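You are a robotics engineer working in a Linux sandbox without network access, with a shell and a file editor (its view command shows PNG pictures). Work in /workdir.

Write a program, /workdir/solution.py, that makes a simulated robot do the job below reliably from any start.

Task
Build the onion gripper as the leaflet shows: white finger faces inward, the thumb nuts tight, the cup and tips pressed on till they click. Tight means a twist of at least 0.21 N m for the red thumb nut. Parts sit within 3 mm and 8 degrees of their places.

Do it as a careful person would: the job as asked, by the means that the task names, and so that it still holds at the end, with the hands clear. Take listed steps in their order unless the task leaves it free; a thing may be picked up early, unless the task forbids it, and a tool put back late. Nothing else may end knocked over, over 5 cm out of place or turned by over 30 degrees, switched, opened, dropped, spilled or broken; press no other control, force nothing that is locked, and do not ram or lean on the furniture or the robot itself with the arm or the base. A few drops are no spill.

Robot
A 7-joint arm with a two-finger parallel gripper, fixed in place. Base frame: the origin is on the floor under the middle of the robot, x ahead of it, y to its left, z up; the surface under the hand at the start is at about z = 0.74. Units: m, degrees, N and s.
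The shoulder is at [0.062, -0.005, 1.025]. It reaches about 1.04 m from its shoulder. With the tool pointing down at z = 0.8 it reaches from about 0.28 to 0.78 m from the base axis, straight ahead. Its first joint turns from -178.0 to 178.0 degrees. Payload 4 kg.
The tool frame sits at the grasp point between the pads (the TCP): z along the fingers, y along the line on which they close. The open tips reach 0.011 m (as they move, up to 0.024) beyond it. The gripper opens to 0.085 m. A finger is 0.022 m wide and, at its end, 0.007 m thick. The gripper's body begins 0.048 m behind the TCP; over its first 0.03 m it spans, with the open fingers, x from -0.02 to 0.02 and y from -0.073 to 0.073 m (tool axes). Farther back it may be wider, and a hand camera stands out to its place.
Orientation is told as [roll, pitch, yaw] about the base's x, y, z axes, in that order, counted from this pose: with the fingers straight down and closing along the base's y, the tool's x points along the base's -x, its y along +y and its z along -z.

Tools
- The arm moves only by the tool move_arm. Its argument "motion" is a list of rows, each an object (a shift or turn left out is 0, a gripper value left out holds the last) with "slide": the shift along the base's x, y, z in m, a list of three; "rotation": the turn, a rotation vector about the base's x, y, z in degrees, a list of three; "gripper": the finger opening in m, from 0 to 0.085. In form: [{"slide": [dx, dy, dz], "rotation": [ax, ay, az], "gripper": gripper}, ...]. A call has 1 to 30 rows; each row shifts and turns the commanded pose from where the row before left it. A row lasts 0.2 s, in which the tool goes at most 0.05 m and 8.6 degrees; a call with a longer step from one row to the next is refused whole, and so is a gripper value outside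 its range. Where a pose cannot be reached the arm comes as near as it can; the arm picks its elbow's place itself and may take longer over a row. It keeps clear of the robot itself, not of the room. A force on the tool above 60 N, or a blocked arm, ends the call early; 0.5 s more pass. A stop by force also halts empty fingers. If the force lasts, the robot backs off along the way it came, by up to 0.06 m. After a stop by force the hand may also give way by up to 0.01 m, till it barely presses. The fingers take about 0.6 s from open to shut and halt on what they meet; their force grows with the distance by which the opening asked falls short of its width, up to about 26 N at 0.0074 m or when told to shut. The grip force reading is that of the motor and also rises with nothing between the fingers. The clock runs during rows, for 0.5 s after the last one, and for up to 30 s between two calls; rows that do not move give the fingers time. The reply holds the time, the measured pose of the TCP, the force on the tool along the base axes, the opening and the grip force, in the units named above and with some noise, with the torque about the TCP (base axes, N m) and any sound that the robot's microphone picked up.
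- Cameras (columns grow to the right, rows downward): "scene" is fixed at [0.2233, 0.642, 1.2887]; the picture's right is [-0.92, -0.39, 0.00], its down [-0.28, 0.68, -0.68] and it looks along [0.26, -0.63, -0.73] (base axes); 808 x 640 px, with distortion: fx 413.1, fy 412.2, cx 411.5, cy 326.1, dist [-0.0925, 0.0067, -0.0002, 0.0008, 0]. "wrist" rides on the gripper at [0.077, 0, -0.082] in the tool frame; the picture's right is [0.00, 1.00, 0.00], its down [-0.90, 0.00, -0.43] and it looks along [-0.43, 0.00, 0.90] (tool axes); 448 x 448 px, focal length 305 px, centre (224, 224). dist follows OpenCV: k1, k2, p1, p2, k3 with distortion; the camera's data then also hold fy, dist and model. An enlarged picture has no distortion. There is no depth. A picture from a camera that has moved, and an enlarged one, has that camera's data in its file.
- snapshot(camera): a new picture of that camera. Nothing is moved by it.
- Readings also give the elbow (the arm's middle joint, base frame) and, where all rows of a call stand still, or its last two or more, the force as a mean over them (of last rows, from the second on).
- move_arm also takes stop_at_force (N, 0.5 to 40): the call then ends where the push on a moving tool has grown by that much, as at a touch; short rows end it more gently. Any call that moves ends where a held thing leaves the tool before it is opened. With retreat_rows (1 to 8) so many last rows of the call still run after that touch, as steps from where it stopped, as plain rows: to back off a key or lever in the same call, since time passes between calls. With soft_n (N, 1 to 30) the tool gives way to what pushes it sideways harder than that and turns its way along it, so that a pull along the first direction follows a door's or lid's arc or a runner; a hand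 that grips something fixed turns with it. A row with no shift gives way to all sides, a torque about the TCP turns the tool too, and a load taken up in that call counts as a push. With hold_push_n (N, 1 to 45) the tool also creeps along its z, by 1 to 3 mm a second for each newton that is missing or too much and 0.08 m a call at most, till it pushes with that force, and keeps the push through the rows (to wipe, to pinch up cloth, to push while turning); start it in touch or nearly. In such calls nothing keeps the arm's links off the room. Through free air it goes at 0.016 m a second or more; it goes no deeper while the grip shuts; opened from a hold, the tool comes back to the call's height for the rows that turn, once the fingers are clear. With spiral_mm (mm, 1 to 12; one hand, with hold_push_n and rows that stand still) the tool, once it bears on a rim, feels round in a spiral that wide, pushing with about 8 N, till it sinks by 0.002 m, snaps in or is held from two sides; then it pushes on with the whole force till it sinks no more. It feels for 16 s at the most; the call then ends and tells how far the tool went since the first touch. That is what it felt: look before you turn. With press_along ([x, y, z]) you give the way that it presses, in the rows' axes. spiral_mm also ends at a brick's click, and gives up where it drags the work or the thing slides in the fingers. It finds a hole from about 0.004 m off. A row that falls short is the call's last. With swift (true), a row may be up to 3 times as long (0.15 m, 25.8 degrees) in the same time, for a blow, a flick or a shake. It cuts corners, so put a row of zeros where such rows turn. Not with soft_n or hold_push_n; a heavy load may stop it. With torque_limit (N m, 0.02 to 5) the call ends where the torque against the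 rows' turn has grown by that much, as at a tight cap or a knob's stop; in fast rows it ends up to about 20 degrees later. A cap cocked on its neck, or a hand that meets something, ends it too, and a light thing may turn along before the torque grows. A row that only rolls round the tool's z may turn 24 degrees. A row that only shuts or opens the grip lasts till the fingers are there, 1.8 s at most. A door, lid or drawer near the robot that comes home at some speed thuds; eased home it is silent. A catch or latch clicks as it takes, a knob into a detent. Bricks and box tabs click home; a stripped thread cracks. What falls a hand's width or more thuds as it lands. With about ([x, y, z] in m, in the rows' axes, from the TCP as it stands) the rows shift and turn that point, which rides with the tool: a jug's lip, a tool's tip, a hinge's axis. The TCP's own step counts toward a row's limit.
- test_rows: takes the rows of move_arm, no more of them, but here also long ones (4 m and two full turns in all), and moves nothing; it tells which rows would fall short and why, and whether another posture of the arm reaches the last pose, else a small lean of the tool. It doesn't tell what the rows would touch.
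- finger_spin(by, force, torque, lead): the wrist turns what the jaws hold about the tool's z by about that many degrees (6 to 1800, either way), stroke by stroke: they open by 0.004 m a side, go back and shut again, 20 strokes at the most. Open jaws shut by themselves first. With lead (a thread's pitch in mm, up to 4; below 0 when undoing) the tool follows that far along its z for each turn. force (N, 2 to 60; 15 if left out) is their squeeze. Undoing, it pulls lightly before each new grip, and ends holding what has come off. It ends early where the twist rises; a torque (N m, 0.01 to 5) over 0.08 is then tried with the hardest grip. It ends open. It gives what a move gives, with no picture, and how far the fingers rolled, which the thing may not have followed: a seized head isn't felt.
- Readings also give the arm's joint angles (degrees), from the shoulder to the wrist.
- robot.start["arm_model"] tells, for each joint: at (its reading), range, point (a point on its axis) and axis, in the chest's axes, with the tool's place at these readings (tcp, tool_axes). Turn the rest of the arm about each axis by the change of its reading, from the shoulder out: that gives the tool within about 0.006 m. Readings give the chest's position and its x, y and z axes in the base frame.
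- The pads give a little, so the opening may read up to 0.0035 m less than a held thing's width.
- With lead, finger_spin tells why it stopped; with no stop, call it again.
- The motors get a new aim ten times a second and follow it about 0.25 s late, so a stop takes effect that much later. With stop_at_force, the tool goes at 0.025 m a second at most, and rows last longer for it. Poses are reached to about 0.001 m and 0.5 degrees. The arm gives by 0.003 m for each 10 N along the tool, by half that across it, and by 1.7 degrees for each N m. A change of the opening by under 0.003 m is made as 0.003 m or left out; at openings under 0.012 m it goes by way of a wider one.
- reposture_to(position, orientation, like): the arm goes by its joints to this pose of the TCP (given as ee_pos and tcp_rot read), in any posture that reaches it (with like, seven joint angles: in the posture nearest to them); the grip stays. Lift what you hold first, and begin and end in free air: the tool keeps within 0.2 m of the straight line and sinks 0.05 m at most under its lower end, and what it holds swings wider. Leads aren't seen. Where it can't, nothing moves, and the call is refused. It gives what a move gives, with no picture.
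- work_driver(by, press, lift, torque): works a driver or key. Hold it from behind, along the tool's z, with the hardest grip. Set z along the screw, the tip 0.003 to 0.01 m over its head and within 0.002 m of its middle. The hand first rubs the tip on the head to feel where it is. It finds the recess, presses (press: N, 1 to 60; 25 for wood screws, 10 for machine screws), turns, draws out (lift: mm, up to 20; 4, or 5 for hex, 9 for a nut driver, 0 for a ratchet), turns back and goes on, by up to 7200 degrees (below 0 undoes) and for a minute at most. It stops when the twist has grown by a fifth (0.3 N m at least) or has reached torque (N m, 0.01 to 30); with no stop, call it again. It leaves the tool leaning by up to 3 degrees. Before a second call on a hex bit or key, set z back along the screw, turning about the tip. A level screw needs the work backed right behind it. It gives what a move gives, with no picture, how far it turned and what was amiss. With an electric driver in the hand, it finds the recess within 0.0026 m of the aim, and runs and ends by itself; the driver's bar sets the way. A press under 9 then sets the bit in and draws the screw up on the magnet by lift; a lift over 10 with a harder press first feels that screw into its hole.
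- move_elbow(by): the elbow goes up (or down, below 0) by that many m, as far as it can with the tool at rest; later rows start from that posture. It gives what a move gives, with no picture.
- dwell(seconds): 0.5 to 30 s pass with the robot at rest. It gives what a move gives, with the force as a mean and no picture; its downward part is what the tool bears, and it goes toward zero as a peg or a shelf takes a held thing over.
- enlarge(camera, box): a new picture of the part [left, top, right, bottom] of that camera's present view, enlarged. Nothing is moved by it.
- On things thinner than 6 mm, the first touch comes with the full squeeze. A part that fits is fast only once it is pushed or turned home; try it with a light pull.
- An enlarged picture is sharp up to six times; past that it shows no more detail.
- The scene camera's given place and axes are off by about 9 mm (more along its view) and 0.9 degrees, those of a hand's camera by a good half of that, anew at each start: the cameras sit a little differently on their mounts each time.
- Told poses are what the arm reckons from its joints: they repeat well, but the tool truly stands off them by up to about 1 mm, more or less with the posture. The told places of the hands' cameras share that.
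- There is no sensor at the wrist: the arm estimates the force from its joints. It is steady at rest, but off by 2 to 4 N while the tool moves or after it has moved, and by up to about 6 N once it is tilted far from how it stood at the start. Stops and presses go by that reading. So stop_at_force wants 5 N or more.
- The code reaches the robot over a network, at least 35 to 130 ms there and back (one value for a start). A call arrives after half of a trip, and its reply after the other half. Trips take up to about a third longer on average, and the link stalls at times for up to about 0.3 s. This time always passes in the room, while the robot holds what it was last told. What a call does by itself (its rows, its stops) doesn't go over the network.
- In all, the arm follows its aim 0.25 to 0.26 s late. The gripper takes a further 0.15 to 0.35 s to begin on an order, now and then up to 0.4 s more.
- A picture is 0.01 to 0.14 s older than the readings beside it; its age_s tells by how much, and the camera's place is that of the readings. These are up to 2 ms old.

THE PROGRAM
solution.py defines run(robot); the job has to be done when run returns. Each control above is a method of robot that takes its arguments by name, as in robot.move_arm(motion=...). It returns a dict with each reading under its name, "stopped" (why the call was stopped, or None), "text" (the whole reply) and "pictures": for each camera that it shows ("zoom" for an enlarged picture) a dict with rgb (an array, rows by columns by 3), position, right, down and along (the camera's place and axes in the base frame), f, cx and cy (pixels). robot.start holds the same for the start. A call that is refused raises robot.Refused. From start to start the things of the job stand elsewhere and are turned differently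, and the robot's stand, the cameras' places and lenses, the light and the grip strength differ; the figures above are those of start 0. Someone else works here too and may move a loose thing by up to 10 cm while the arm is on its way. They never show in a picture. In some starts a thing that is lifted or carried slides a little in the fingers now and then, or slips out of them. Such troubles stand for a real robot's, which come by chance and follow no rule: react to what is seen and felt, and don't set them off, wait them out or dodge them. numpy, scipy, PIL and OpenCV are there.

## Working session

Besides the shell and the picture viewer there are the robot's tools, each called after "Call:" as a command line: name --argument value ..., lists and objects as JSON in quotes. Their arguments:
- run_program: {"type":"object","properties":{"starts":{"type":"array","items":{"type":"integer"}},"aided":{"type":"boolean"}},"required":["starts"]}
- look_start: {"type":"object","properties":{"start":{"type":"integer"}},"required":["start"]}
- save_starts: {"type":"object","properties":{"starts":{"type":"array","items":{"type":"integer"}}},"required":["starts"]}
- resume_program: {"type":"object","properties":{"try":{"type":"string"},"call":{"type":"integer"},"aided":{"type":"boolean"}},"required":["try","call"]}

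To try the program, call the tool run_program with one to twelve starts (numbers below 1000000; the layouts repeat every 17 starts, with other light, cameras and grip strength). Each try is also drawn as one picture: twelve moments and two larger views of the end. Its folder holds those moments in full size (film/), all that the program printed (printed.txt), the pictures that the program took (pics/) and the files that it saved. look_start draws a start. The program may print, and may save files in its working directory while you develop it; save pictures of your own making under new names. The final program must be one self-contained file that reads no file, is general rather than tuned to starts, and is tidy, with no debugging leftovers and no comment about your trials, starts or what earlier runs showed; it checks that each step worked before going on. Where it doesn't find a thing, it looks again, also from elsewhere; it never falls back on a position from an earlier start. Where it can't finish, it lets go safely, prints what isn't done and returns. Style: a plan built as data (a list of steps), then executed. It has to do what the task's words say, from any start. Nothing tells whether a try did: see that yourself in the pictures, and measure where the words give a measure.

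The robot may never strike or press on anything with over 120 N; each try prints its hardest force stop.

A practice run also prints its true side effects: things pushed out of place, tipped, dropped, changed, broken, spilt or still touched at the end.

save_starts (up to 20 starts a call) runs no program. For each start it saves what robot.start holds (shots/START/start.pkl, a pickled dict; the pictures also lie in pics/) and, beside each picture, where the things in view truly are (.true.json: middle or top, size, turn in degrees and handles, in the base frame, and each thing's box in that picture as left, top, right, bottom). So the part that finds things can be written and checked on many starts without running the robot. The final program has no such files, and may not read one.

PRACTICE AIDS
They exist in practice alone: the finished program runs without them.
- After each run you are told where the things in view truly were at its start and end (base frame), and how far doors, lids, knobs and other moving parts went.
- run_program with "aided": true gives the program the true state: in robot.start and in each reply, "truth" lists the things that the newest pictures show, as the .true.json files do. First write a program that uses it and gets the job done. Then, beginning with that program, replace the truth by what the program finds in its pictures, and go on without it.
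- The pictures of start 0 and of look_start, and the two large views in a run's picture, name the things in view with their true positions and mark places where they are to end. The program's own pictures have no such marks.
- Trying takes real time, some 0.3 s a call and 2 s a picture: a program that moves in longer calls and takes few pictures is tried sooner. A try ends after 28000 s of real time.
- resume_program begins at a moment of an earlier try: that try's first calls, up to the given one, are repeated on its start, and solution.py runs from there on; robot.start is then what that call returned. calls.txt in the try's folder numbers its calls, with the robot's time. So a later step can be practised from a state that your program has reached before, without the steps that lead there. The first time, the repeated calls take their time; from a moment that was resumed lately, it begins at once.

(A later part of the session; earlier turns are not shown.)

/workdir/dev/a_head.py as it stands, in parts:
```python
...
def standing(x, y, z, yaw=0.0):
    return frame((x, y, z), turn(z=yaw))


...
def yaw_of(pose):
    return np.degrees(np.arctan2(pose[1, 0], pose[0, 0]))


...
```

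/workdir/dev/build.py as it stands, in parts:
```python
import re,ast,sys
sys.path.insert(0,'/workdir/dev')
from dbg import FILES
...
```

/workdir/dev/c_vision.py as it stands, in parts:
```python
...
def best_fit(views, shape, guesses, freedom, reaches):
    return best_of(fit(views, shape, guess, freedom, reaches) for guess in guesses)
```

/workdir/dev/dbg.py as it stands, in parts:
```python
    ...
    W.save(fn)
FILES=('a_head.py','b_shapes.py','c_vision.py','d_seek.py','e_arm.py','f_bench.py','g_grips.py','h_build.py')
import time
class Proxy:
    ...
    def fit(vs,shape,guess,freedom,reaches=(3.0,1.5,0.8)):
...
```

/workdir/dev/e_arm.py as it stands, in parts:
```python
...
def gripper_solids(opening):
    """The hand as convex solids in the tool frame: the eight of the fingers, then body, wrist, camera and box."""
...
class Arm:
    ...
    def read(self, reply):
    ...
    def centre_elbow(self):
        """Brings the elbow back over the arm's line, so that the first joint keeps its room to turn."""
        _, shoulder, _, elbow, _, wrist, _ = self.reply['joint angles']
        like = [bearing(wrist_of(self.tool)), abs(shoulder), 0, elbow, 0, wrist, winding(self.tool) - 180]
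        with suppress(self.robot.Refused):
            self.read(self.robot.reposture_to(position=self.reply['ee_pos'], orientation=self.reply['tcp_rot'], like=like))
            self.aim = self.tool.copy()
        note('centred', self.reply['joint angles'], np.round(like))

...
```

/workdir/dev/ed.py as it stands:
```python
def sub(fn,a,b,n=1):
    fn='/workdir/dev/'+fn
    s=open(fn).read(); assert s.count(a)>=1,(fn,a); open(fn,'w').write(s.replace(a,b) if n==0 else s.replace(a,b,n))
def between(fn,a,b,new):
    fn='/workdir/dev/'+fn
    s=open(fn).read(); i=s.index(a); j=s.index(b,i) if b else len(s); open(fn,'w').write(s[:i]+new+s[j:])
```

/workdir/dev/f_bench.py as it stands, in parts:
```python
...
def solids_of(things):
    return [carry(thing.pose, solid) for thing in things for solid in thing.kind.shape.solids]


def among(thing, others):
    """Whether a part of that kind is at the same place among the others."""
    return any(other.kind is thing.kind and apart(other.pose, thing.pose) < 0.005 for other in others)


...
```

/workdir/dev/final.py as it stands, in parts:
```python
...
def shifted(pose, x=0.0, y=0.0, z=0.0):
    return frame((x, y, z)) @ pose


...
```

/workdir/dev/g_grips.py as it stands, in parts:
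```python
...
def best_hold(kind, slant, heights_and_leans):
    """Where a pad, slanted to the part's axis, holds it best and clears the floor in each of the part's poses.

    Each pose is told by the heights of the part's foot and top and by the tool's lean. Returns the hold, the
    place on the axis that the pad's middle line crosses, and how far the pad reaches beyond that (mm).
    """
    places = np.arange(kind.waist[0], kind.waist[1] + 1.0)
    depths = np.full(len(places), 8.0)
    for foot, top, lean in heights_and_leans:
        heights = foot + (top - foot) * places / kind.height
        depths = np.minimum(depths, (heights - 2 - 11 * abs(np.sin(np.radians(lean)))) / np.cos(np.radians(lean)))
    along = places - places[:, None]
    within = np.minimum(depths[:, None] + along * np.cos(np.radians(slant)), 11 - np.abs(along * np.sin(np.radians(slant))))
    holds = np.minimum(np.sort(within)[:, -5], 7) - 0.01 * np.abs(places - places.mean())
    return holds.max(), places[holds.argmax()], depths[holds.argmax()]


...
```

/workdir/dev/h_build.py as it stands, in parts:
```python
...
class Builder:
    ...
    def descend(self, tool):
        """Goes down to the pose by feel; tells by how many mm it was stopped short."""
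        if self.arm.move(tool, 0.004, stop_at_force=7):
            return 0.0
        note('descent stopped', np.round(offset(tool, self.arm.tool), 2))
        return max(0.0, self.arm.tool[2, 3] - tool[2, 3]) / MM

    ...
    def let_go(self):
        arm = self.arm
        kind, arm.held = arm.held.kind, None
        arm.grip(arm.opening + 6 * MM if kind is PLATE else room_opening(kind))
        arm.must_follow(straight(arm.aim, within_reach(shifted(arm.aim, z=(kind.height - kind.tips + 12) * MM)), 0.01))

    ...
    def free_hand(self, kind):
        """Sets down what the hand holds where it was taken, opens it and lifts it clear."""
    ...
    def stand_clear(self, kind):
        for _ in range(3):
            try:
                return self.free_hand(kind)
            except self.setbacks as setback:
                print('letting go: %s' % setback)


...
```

Call:
run_program --starts '[50,34,35,36,37,38,39,40]'

```text
start 50: the program ran to its end; ended at 456 s after 364 calls; force stops 0; side effects: none; picture: runs/048_start50/film.png
truly, at the start (base frame, m): gripper palm middle [0.583, 0.4, 0.774], turned -34.0 degrees; bellows finger middle [0.331, 0.655, 0.791], turned 53.0 degrees; bellows finger middle [0.421, 0.61, 0.791], turned -48.0 degrees; bellows finger middle [0.457, 0.576, 0.791], turned -45.0 degrees; bellows finger middle [0.5, 0.532, 0.791], turned -45.0 degrees; spacer sleeve middle [0.658, 0.217, 0.751], turned -45.0 degrees; spacer sleeve middle [0.701, 0.173, 0.751], turned -45.0 degrees; spacer sleeve middle [0.763, 0.107, 0.751], turned 116.0 degrees; spacer sleeve middle [0.789, 0.085, 0.751], turned -45.0 degrees; suction stem middle [0.278, 0.598, 0.775], turned 61.0 degrees; clamp plate middle [0.811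, 0.239, 0.761], turned -45.0 degrees; red thumb nut middle [0.617, 0.176, 0.752], turned -45.0 degrees; finger tip middle [0.343, 0.527, 0.756], turned 153.0 degrees; red thumb nut middle [0.66, 0.132, 0.752], turned -45.0 degrees; finger tip middle [0.408, 0.68, 0.756], turned -112.0 degrees; red thumb nut middle [0.704, 0.088, 0.752], turned -45.0 degrees
truly, at the end (base frame, m): gripper palm middle [0.583, 0.4, 0.774], turned -34.0 degrees; bellows finger middle [0.541, 0.427, 0.811], turned 56.0 degrees; bellows finger middle [0.555, 0.358, 0.811], turned 146.0 degrees; bellows finger middle [0.611, 0.441, 0.811], turned -34.0 degrees; bellows finger middle [0.625, 0.372, 0.811], turned -124.0 degrees; spacer sleeve middle [0.566, 0.481, 0.783], turned -26.0 degrees; spacer sleeve middle [0.663, 0.416, 0.783], turned -24.0 degrees; spacer sleeve middle [0.503, 0.384, 0.783], turned 171.0 degrees; spacer sleeve middle [0.599, 0.319, 0.783], turned -19.0 degrees; suction stem middle [0.583, 0.399, 0.795], turned 26.0 degrees; clamp plate middle [0.811, 0.239, 0.761], turned -45.0 degrees; red thumb nut middle [0.617, 0.176, 0.752], turned -45.0 degrees; finger tip middle [0.343, 0.527, 0.756], turned 153.0 degrees; red thumb nut middle [0.66, 0.132, 0.752], turned -45.0 degrees; finger tip middle [0.408, 0.68, 0.756], turned -112.0 degrees; red thumb nut middle [0.704, 0.088, 0.752], turned -45.0 degrees
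face hook mode 1
sleeve 1 on: the sleeve does not stand as it seemed to
finger 2 in: the finger is not gripped squarely
real 361 cpu 81

start 34: the program ran to its end; ended at 560 s after 425 calls; force stops 0; side effects: none; picture: runs/048_start34/film.png
truly, at the start (base frame, m): gripper palm middle [0.466, 0.235, 0.774], turned -60.0 degrees; bellows finger middle [0.314, 0.528, 0.791], turned 67.0 degrees; bellows finger middle [0.218, 0.472, 0.791], turned -65.0 degrees; bellows finger middle [0.34, 0.473, 0.791], turned -40.0 degrees; bellows finger middle [0.387, 0.433, 0.791], turned -40.0 degrees; spacer sleeve middle [0.551, 0.111, 0.751], turned -45.0 degrees; spacer sleeve middle [0.595, 0.067, 0.751], turned -45.0 degrees; spacer sleeve middle [0.622, 0.039, 0.751], turned -150.0 degrees; spacer sleeve middle [0.683, -0.021, 0.751], turned -45.0 degrees; suction stem middle [0.301, 0.589, 0.771], turned -46.0 degrees; clamp plate middle [0.705, 0.133, 0.761], turned -45.0 degrees; red thumb nut middle [0.511, 0.069, 0.752], turned -45.0 degrees; finger tip middle [0.276, 0.455, 0.756], turned 131.0 degrees; red thumb nut middle [0.554, 0.026, 0.752], turned -45.0 degrees; finger tip middle [0.194, 0.52, 0.756], turned -85.0 degrees; red thumb nut middle [0.598, -0.018, 0.752], turned -45.0 degrees
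truly, at the end (base frame, m): gripper palm middle [0.466, 0.235, 0.774], turned -60.0 degrees; bellows finger middle [0.441, 0.279, 0.811], turned 30.0 degrees; bellows finger middle [0.509, 0.26, 0.811], turned -60.0 degrees; bellows finger middle [0.492, 0.192, 0.811], turned -150.0 degrees; bellows finger middle [0.423, 0.211, 0.811], turned 120.0 degrees; spacer sleeve middle [0.387, 0.257, 0.783], turned -16.0 degrees; spacer sleeve middle [0.546, 0.214, 0.783], turned -15.0 degrees; spacer sleeve middle [0.446, 0.156, 0.783], turned -120.0 degrees; spacer sleeve middle [0.487, 0.314, 0.783], turned -15.0 degrees; suction stem middle [0.466, 0.235, 0.795], turned -91.0 degrees; clamp plate middle [0.705, 0.133, 0.761], turned -45.0 degrees; red thumb nut middle [0.511, 0.07, 0.752], turned -45.0 degrees; finger tip middle [0.276, 0.455, 0.756], turned 131.0 degrees; red thumb nut middle [0.554, 0.026, 0.752], turned -45.0 degrees; finger tip middle [0.194, 0.52, 0.756], turned -85.0 degrees; red thumb nut middle [0.598, -0.018, 0.752], turned -45.0 degrees
face hook mode 1
HOOK wrong one through
finger 3 in: the finger does not sit in its place
finger 3 in: the finger faces the other way
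real 408 cpu 83

start 35: the program ran to its end; ended at 358 s after 294 calls; force stops 0; side effects: none; picture: runs/048_start35/film.png
truly, at the start (base frame, m): gripper palm middle [0.458, 0.256, 0.774], turned -164.0 degrees; bellows finger middle [0.291, 0.625, 0.791], turned 50.0 degrees; bellows finger middle [0.318, 0.543, 0.791], turned 146.0 degrees; bellows finger middle [0.386, 0.505, 0.791], turned -45.0 degrees; bellows finger middle [0.43, 0.461, 0.791], turned -45.0 degrees; spacer sleeve middle [0.587, 0.146, 0.751], turned -45.0 degrees; spacer sleeve middle [0.631, 0.102, 0.751], turned -45.0 degrees; spacer sleeve middle [0.65, 0.066, 0.751], turned -71.0 degrees; spacer sleeve middle [0.718, 0.014, 0.751], turned -45.0 degrees; suction stem middle [0.237, 0.524, 0.775], turned -102.0 degrees; clamp plate middle [0.74, 0.168, 0.761], turned -45.0 degrees; red thumb nut middle [0.546, 0.105, 0.752], turned -45.0 degrees; finger tip middle [0.326, 0.484, 0.756], turned -156.0 degrees; red thumb nut middle [0.59, 0.061, 0.752], turned -45.0 degrees; finger tip middle [0.217, 0.462, 0.756], turned -78.0 degrees; red thumb nut middle [0.634, 0.017, 0.752], turned -45.0 degrees
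truly, at the end (base frame, m): gripper palm middle [0.458, 0.256, 0.774], turned -164.0 degrees; bellows finger middle [0.444, 0.305, 0.811], turned 17.0 degrees; bellows finger middle [0.41, 0.243, 0.811], turned 107.0 degrees; bellows finger middle [0.506, 0.271, 0.811], turned -74.0 degrees; bellows finger middle [0.472, 0.208, 0.811], turned -164.0 degrees; spacer sleeve middle [0.418, 0.184, 0.783], turned 14.0 degrees; spacer sleeve middle [0.529, 0.218, 0.783], turned -70.0 degrees; spacer sleeve middle [0.386, 0.295, 0.783], turned 2.0 degrees; suction stem middle [0.458, 0.256, 0.795], turned -144.0 degrees; clamp plate middle [0.74, 0.168, 0.761], turned -45.0 degrees; red thumb nut middle [0.546, 0.105, 0.752], turned -45.0 degrees; finger tip middle [0.326, 0.484, 0.756], turned -156.0 degrees; red thumb nut middle [0.59, 0.061, 0.752], turned -45.0 degrees; finger tip middle [0.217, 0.462, 0.756], turned -78.0 degrees; red thumb nut middle [0.634, 0.017, 0.752], turned -45.0 degrees; finger tip middle [0.287, 0.406, 0.756], turned -45.0 degrees
face hook mode 0
real 280 cpu 41

start 36: the program ran to its end; ended at 544 s after 414 calls; force stops 0; side effects: none; picture: runs/048_start36/film.png
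truly, at the start (base frame, m): gripper palm middle [0.571, 0.299, 0.774], turned 29.0 degrees; bellows finger middle [0.256, 0.5, 0.791], turned -88.0 degrees; bellows finger middle [0.435, 0.586, 0.791], turned -71.0 degrees; bellows finger middle [0.449, 0.523, 0.791], turned -43.0 degrees; bellows finger middle [0.494, 0.481, 0.791], turned -43.0 degrees; spacer sleeve middle [0.658, 0.146, 0.751], turned -45.0 degrees; spacer sleeve middle [0.701, 0.102, 0.751], turned -45.0 degrees; spacer sleeve middle [0.732, 0.042, 0.751], turned -68.0 degrees; spacer sleeve middle [0.809, -0.008, 0.751], turned 71.0 degrees; suction stem middle [0.292, 0.537, 0.775], turned 142.0 degrees; clamp plate middle [0.811, 0.168, 0.761], turned -45.0 degrees; red thumb nut middle [0.617, 0.105, 0.752], turned -45.0 degrees; finger tip middle [0.369, 0.488, 0.756], turned 48.0 degrees; red thumb nut middle [0.66, 0.061, 0.752], turned -45.0 degrees; finger tip middle [0.354, 0.583, 0.756], turned 0.0 degrees; red thumb nut middle [0.704, 0.017, 0.752], turned -45.0 degrees
truly, at the end (base frame, m): gripper palm middle [0.571, 0.299, 0.774], turned 29.0 degrees; bellows finger middle [0.527, 0.274, 0.811], turned 119.0 degrees; bellows finger middle [0.595, 0.255, 0.811], turned -151.0 degrees; bellows finger middle [0.547, 0.342, 0.811], turned 29.0 degrees; bellows finger middle [0.615, 0.323, 0.811], turned -61.0 degrees; spacer sleeve middle [0.594, 0.377, 0.783], turned -36.0 degrees; spacer sleeve middle [0.492, 0.321, 0.783], turned -37.0 degrees; spacer sleeve middle [0.549, 0.22, 0.783], turned -71.0 degrees; spacer sleeve middle [0.65, 0.276, 0.783], turned 99.0 degrees; suction stem middle [0.571, 0.299, 0.795], turned 110.0 degrees; clamp plate middle [0.811, 0.168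, 0.761], turned -45.0 degrees; red thumb nut middle [0.617, 0.105, 0.752], turned -45.0 degrees; finger tip middle [0.369, 0.488, 0.756], turned 48.0 degrees; red thumb nut middle [0.661, 0.061, 0.752], turned -45.0 degrees; finger tip middle [0.354, 0.583, 0.756], turned 0.0 degrees; red thumb nut middle [0.704, 0.017, 0.752], turned -45.0 degrees
face hook mode 1
HOOK wrong one through
finger 2 in: the finger does not sit in its place
finger 2 in: the finger faces the other way
finger 2 in: the finger faces the other way
real 389 cpu 79

start 37: the program ran to its end; ended at 382 s after 335 calls; force stops 0; side effects: none; picture: runs/048_start37/film.png
truly, at the start (base frame, m): gripper palm middle [0.568, 0.239, 0.774], turned 148.0 degrees; bellows finger middle [0.385, 0.573, 0.791], turned 52.0 degrees; bellows finger middle [0.467, 0.519, 0.791], turned -134.0 degrees; bellows finger middle [0.488, 0.474, 0.791], turned -46.0 degrees; bellows finger middle [0.532, 0.43, 0.791], turned -46.0 degrees; spacer sleeve middle [0.693, 0.111, 0.751], turned -45.0 degrees; spacer sleeve middle [0.737, 0.067, 0.751], turned -45.0 degrees; spacer sleeve middle [0.792, 0.029, 0.751], turned 38.0 degrees; spacer sleeve middle [0.824, -0.021, 0.751], turned -45.0 degrees; suction stem middle [0.447, 0.613, 0.771], turned -22.0 degrees; clamp plate middle [0.846, 0.133, 0.761], turned -45.0 degrees; red thumb nut middle [0.652, 0.07, 0.752], turned -45.0 degrees; finger tip middle [0.302, 0.466, 0.756], turned -46.0 degrees; red thumb nut middle [0.696, 0.026, 0.752], turned -45.0 degrees; finger tip middle [0.373, 0.419, 0.756], turned 78.0 degrees; red thumb nut middle [0.74, -0.018, 0.752], turned -45.0 degrees
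truly, at the end (base frame, m): gripper palm middle [0.568, 0.239, 0.774], turned 148.0 degrees; bellows finger middle [0.595, 0.281, 0.811], turned -32.0 degrees; bellows finger middle [0.542, 0.197, 0.811], turned 148.0 degrees; bellows finger middle [0.526, 0.265, 0.811], turned 58.0 degrees; bellows finger middle [0.61, 0.212, 0.811], turned -122.0 degrees; spacer sleeve middle [0.647, 0.257, 0.783], turned -39.0 degrees; spacer sleeve middle [0.55, 0.319, 0.783], turned -17.0 degrees; spacer sleeve middle [0.488, 0.221, 0.783], turned 51.0 degrees; spacer sleeve middle [0.586, 0.159, 0.783], turned -32.0 degrees; suction stem middle [0.568, 0.239, 0.795], turned -53.0 degrees; clamp plate middle [0.846, 0.133, 0.761], turned -45.0 degrees; red thumb nut middle [0.652, 0.07, 0.752], turned -45.0 degrees; finger tip middle [0.302, 0.466, 0.756], turned -46.0 degrees; red thumb nut middle [0.696, 0.026, 0.752], turned -45.0 degrees; finger tip middle [0.373, 0.419, 0.756], turned 78.0 degrees; red thumb nut middle [0.74, -0.018, 0.752], turned -45.0 degrees
face hook mode 0
finger 2 in: the finger faces the other way
finger 3 in: the finger faces the other way
real 291 cpu 45

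start 38: the program ran to its end; ended at 428 s after 346 calls; force stops 0; side effects: none; picture: runs/048_start38/film.png
truly, at the start (base frame, m): gripper palm middle [0.411, 0.217, 0.774], turned -76.0 degrees; bellows finger middle [0.263, 0.557, 0.791], turned -45.0 degrees; bellows finger middle [0.336, 0.523, 0.791], turned 27.0 degrees; bellows finger middle [0.351, 0.47, 0.791], turned -45.0 degrees; bellows finger middle [0.394, 0.426, 0.791], turned -45.0 degrees; spacer sleeve middle [0.551, 0.111, 0.751], turned -45.0 degrees; spacer sleeve middle [0.595, 0.067, 0.751], turned -45.0 degrees; spacer sleeve middle [0.609, 0.024, 0.751], turned 73.0 degrees; spacer sleeve middle [0.683, -0.041, 0.751], turned 118.0 degrees; suction stem middle [0.244, 0.504, 0.775], turned -121.0 degrees; clamp plate middle [0.705, 0.133, 0.761], turned -45.0 degrees; red thumb nut middle [0.511, 0.069, 0.752], turned -45.0 degrees; finger tip middle [0.237, 0.445, 0.756], turned 94.0 degrees; red thumb nut middle [0.554, 0.026, 0.752], turned -45.0 degrees; finger tip middle [0.173, 0.479, 0.756], turned -175.0 degrees; red thumb nut middle [0.598, -0.018, 0.752], turned -45.0 degrees
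truly, at the end (base frame, m): gripper palm middle [0.411, 0.217, 0.774], turned -76.0 degrees; bellows finger middle [0.423, 0.169, 0.811], turned -166.0 degrees; bellows finger middle [0.399, 0.266, 0.811], turned 13.0 degrees; bellows finger middle [0.459, 0.229, 0.811], turned -76.0 degrees; bellows finger middle [0.362, 0.205, 0.811], turned 104.0 degrees; spacer sleeve middle [0.454, 0.288, 0.783], turned -19.0 degrees; spacer sleeve middle [0.341, 0.26, 0.783], turned 25.0 degrees; spacer sleeve middle [0.368, 0.147, 0.783], turned 54.0 degrees; spacer sleeve middle [0.48, 0.175, 0.783], turned -174.0 degrees; suction stem middle [0.411, 0.217, 0.795], turned -168.0 degrees; clamp plate middle [0.705, 0.133, 0.761], turned -45.0 degrees; red thumb nut middle [0.511, 0.069, 0.752], turned -45.0 degrees; finger tip middle [0.237, 0.445, 0.756], turned 94.0 degrees; red thumb nut middle [0.554, 0.026, 0.752], turned -45.0 degrees; finger tip middle [0.173, 0.479, 0.756], turned -175.0 degrees; red thumb nut middle [0.598, -0.018, 0.752], turned -45.0 degrees
face hook mode 0
sleeve 2 on: the sleeve does not stand as it seemed to
finger 2 in: the finger faces the other way
finger 3 in: the finger faces the other way
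real 315 cpu 55

start 39: the program ran to its end; ended at 359 s after 309 calls; force stops 0; side effects: none; picture: runs/048_start39/film.png
truly, at the start (base frame, m): gripper palm middle [0.596, 0.298, 0.774], turned -40.0 degrees; bellows finger middle [0.327, 0.565, 0.791], turned -30.0 degrees; bellows finger middle [0.416, 0.567, 0.791], turned -39.0 degrees; bellows finger middle [0.465, 0.528, 0.791], turned -39.0 degrees; bellows finger middle [0.513, 0.49, 0.791], turned -39.0 degrees; spacer sleeve middle [0.658, 0.146, 0.751], turned -45.0 degrees; spacer sleeve middle [0.701, 0.102, 0.751], turned -45.0 degrees; spacer sleeve middle [0.745, 0.058, 0.751], turned -45.0 degrees; spacer sleeve middle [0.789, 0.014, 0.751], turned -45.0 degrees; suction stem middle [0.386, 0.531, 0.775], turned -19.0 degrees; clamp plate middle [0.811, 0.168, 0.761], turned -45.0 degrees; red thumb nut middle [0.617, 0.105, 0.752], turned -45.0 degrees; finger tip middle [0.379, 0.47, 0.756], turned 77.0 degrees; red thumb nut middle [0.66, 0.061, 0.752], turned -45.0 degrees; finger tip middle [0.316, 0.497, 0.756], turned 20.0 degrees; red thumb nut middle [0.704, 0.017, 0.752], turned -45.0 degrees
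truly, at the end (base frame, m): gripper palm middle [0.596, 0.298, 0.774], turned -40.0 degrees; bellows finger middle [0.557, 0.33, 0.811], turned 50.0 degrees; bellows finger middle [0.564, 0.26, 0.811], turned 140.0 degrees; bellows finger middle [0.634, 0.266, 0.811], turned -130.0 degrees; bellows finger middle [0.628, 0.336, 0.811], turned -40.0 degrees; spacer sleeve middle [0.678, 0.306, 0.783], turned -42.0 degrees; spacer sleeve middle [0.514, 0.29, 0.783], turned -30.0 degrees; spacer sleeve middle [0.589, 0.38, 0.783], turned -9.0 degrees; spacer sleeve middle [0.603, 0.217, 0.783], turned -25.0 degrees; suction stem middle [0.596, 0.298, 0.795], turned -13.0 degrees; clamp plate middle [0.811, 0.168, 0.761], turned -45.0 degrees; red thumb nut middle [0.617, 0.105, 0.752], turned -45.0 degrees; finger tip middle [0.379, 0.47, 0.756], turned 77.0 degrees; red thumb nut middle [0.66, 0.061, 0.752], turned -45.0 degrees; finger tip middle [0.316, 0.497, 0.756], turned 20.0 degrees; red thumb nut middle [0.704, 0.017, 0.752], turned -45.0 degrees
face hook mode 1
real 272 cpu 38

start 40: the program ran to its end; ended at 354 s after 292 calls; force stops 0; side effects: none; picture: runs/048_start40/film.png
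truly, at the start (base frame, m): gripper palm middle [0.458, 0.213, 0.774], turned -56.0 degrees; bellows finger middle [0.369, 0.513, 0.791], turned 115.0 degrees; bellows finger middle [0.292, 0.534, 0.791], turned -98.0 degrees; bellows finger middle [0.413, 0.471, 0.791], turned -47.0 degrees; bellows finger middle [0.455, 0.425, 0.791], turned -47.0 degrees; spacer sleeve middle [0.623, 0.108, 0.751], turned -43.0 degrees; spacer sleeve middle [0.669, 0.065, 0.751], turned -43.0 degrees; spacer sleeve middle [0.701, 0.053, 0.751], turned 23.0 degrees; spacer sleeve middle [0.759, -0.019, 0.751], turned -43.0 degrees; suction stem middle [0.305, 0.481, 0.775], turned -47.0 degrees; clamp plate middle [0.776, 0.135, 0.761], turned -43.0 degrees; red thumb nut middle [0.584, 0.066, 0.752], turned -43.0 degrees; finger tip middle [0.253, 0.5, 0.756], turned 165.0 degrees; red thumb nut middle [0.629, 0.023, 0.752], turned -43.0 degrees; finger tip middle [0.317, 0.433, 0.756], turned 56.0 degrees; red thumb nut middle [0.674, -0.019, 0.752], turned -43.0 degrees
truly, at the end (base frame, m): gripper palm middle [0.458, 0.213, 0.774], turned -56.0 degrees; bellows finger middle [0.43, 0.255, 0.811], turned 34.0 degrees; bellows finger middle [0.417, 0.185, 0.811], turned 124.0 degrees; bellows finger middle [0.486, 0.171, 0.811], turned -146.0 degrees; bellows finger middle [0.499, 0.24, 0.811], turned -56.0 degrees; spacer sleeve middle [0.377, 0.228, 0.783], turned -28.0 degrees; spacer sleeve middle [0.473, 0.294, 0.783], turned -8.0 degrees; spacer sleeve middle [0.443, 0.132, 0.783], turned 29.0 degrees; spacer sleeve middle [0.538, 0.197, 0.783], turned -23.0 degrees; suction stem middle [0.457, 0.213, 0.795], turned -88.0 degrees; clamp plate middle [0.776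, 0.135, 0.761], turned -43.0 degrees; red thumb nut middle [0.584, 0.066, 0.752], turned -43.0 degrees; finger tip middle [0.253, 0.5, 0.756], turned 165.0 degrees; red thumb nut middle [0.629, 0.023, 0.752], turned -43.0 degrees; finger tip middle [0.317, 0.434, 0.756], turned 56.0 degrees; red thumb nut middle [0.674, -0.019, 0.752], turned -43.0 degrees
face hook mode 0
real 262 cpu 36
```

```bash
cd /workdir; cat > /tmp/e2.py <<'E'
import sys; sys.path.insert(0,'/workdir/dev')
from ed import *
import os; os.chdir('/workdir/dev')
sub('h_build.py','''        for _ in range(3):
            try:
                return self.free_hand(kind)
            except self.setbacks as setback:
                print('letting go: %s' % setback)
''','''        """Frees the hand at the end; a part that can't be carried back is lowered by feel where it is."""
        arm = self.arm
        for attempt in range(3):
            try:
                if attempt and arm.held:
                    self.descend(shifted(arm.aim, z=self.bench.table - arm.aim[2, 3]))
                    self.let_go()
                return self.free_hand(kind)
            except self.setbacks as setback:
                print('letting go: %s' % setback)
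''')
E
python3 /tmp/e2.py; python3 dev/build.py; awk 'length>120{print FILENAME": "FNR": "$0}' dev/final.py; ls runs/048_start50; cat runs/048_start50/printed.txt | head
```

```text
never read: ['__init__', '_']
unused in bed_down {'step'}
unused in get_ready {'step'}
1983 lines; long: [504, 599, 809, 856, 988, 1274, 1676]
dev/final.py: 504:         pose, agreement = best_fit([view], kind.shape, [standing(x, y, level, yaw) for yaw in yaws], freedom, (5, 2.5, 1.5))
dev/final.py: 599:         upright, as_good = fit(views, kind.shape, standing(*pose[:3, 3], yaw_of(pose)), np.multiply(freedom, [1, 1, 1, 0, 0, 1]))
dev/final.py: 809:             self.read(self.robot.reposture_to(position=self.reply['ee_pos'], orientation=self.reply['tcp_rot'], like=like))
dev/final.py: 856:         solids = gripper_solids(self.arm.opening)[:8] + solids_of([self.arm.held] if self.arm.held and past_held else [])
dev/final.py: 988:         self.loose = [thing for thing in self.loose if among(thing, before) or (thing not in first and among(thing, first))]
dev/final.py: 1274:     within = np.minimum(depths[:, None] + along * np.cos(np.radians(slant)), 11 - np.abs(along * np.sin(np.radians(slant))))
dev/final.py: 1676:         pose, agreement = best_fit([view], kind.shape, guesses, [1.5, 1.5, 0, 0, 0, 2 if kind.period else 0], (2, 1, 0.6))
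calls.txt
film
film.png
fits
notes.txt
pics
printed.txt
setback257.pkl
setback83.pkl
solution.py
state01.pkl
state02.pkl
state03.pkl
state04.pkl
state05.pkl
state06.pkl
state07.pkl
state08.pkl
state09.pkl
state10.pkl
trace.txt
face hook mode 1
sleeve 1 on: the sleeve does not stand as it seemed to
finger 2 in: the finger is not gripped squarely
real 361 cpu 81
```

```bash
cd /workdir; cat > /tmp/e3.py <<'E'
import sys; sys.path.insert(0,'/workdir/dev')
from ed import *
import os; os.chdir('/workdir/dev')
sub('d_seek.py','''        pose, agreement = best_fit([view], kind.shape, [standing(x, y, level, yaw) for yaw in yaws], freedom, (5, 2.5, 1.5))
''','''        guesses = [standing(x, y, level, yaw) for yaw in yaws]
        pose, agreement = best_fit([view], kind.shape, guesses, freedom, (5, 2.5, 1.5))
''')
sub('d_seek.py','''        upright, as_good = fit(views, kind.shape, standing(*pose[:3, 3], yaw_of(pose)), np.multiply(freedom, [1, 1, 1, 0, 0, 1]))
''','''        freedom[3:5] = 0, 0
        upright, as_good = fit(views, kind.shape, standing(*pose[:3, 3], yaw_of(pose)), freedom)
''')
sub('e_arm.py','''        with suppress(self.robot.Refused):
            self.read(self.robot.reposture_to(position=self.reply['ee_pos'], orientation=self.reply['tcp_rot'], like=like))
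''','''        position, orientation = self.reply['ee_pos'], self.reply['tcp_rot']
        with suppress(self.robot.Refused):
            self.read(self.robot.reposture_to(position=position, orientation=orientation, like=like))
''')
sub('f_bench.py','''        solids = gripper_solids(self.arm.opening)[:8] + solids_of([self.arm.held] if self.arm.held and past_held else [])
''','''        held = [self.arm.held] if self.arm.held and past_held else []
        solids = gripper_solids(self.arm.opening)[:8] + solids_of(held)
''')
sub('f_bench.py','''        self.loose = [thing for thing in self.loose if among(thing, before) or (thing not in first and among(thing, first))]
''','''        self.loose = [thing for thing in self.loose
                      if among(thing, before) or (thing not in first and among(thing, first))]
''')
sub('g_grips.py','''    along = places - places[:, None]
    within = np.minimum(depths[:, None] + along * np.cos(np.radians(slant)), 11 - np.abs(along * np.sin(np.radians(slant))))
''','''    along, slant = places - places[:, None], np.radians(slant)
    within = np.minimum(depths[:, None] + along * np.cos(slant), 11 - np.abs(along * np.sin(slant)))
''')
sub('h_build.py','''        pose, agreement = best_fit([view], kind.shape, guesses, [1.5, 1.5, 0, 0, 0, 2 if kind.period else 0], (2, 1, 0.6))
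''','''        freedom = [1.5, 1.5, 0, 0, 0, 2 if kind.period else 0]
        pose, agreement = best_fit([view], kind.shape, guesses, freedom, (2, 1, 0.6))
''')
E
python3 /tmp/e3.py; python3 dev/build.py; echo '{}' > dev/cfg.txt
```

```text
never read: ['__init__', '_']
unused in bed_down {'step'}
unused in get_ready {'step'}
1989 lines; long: []
```

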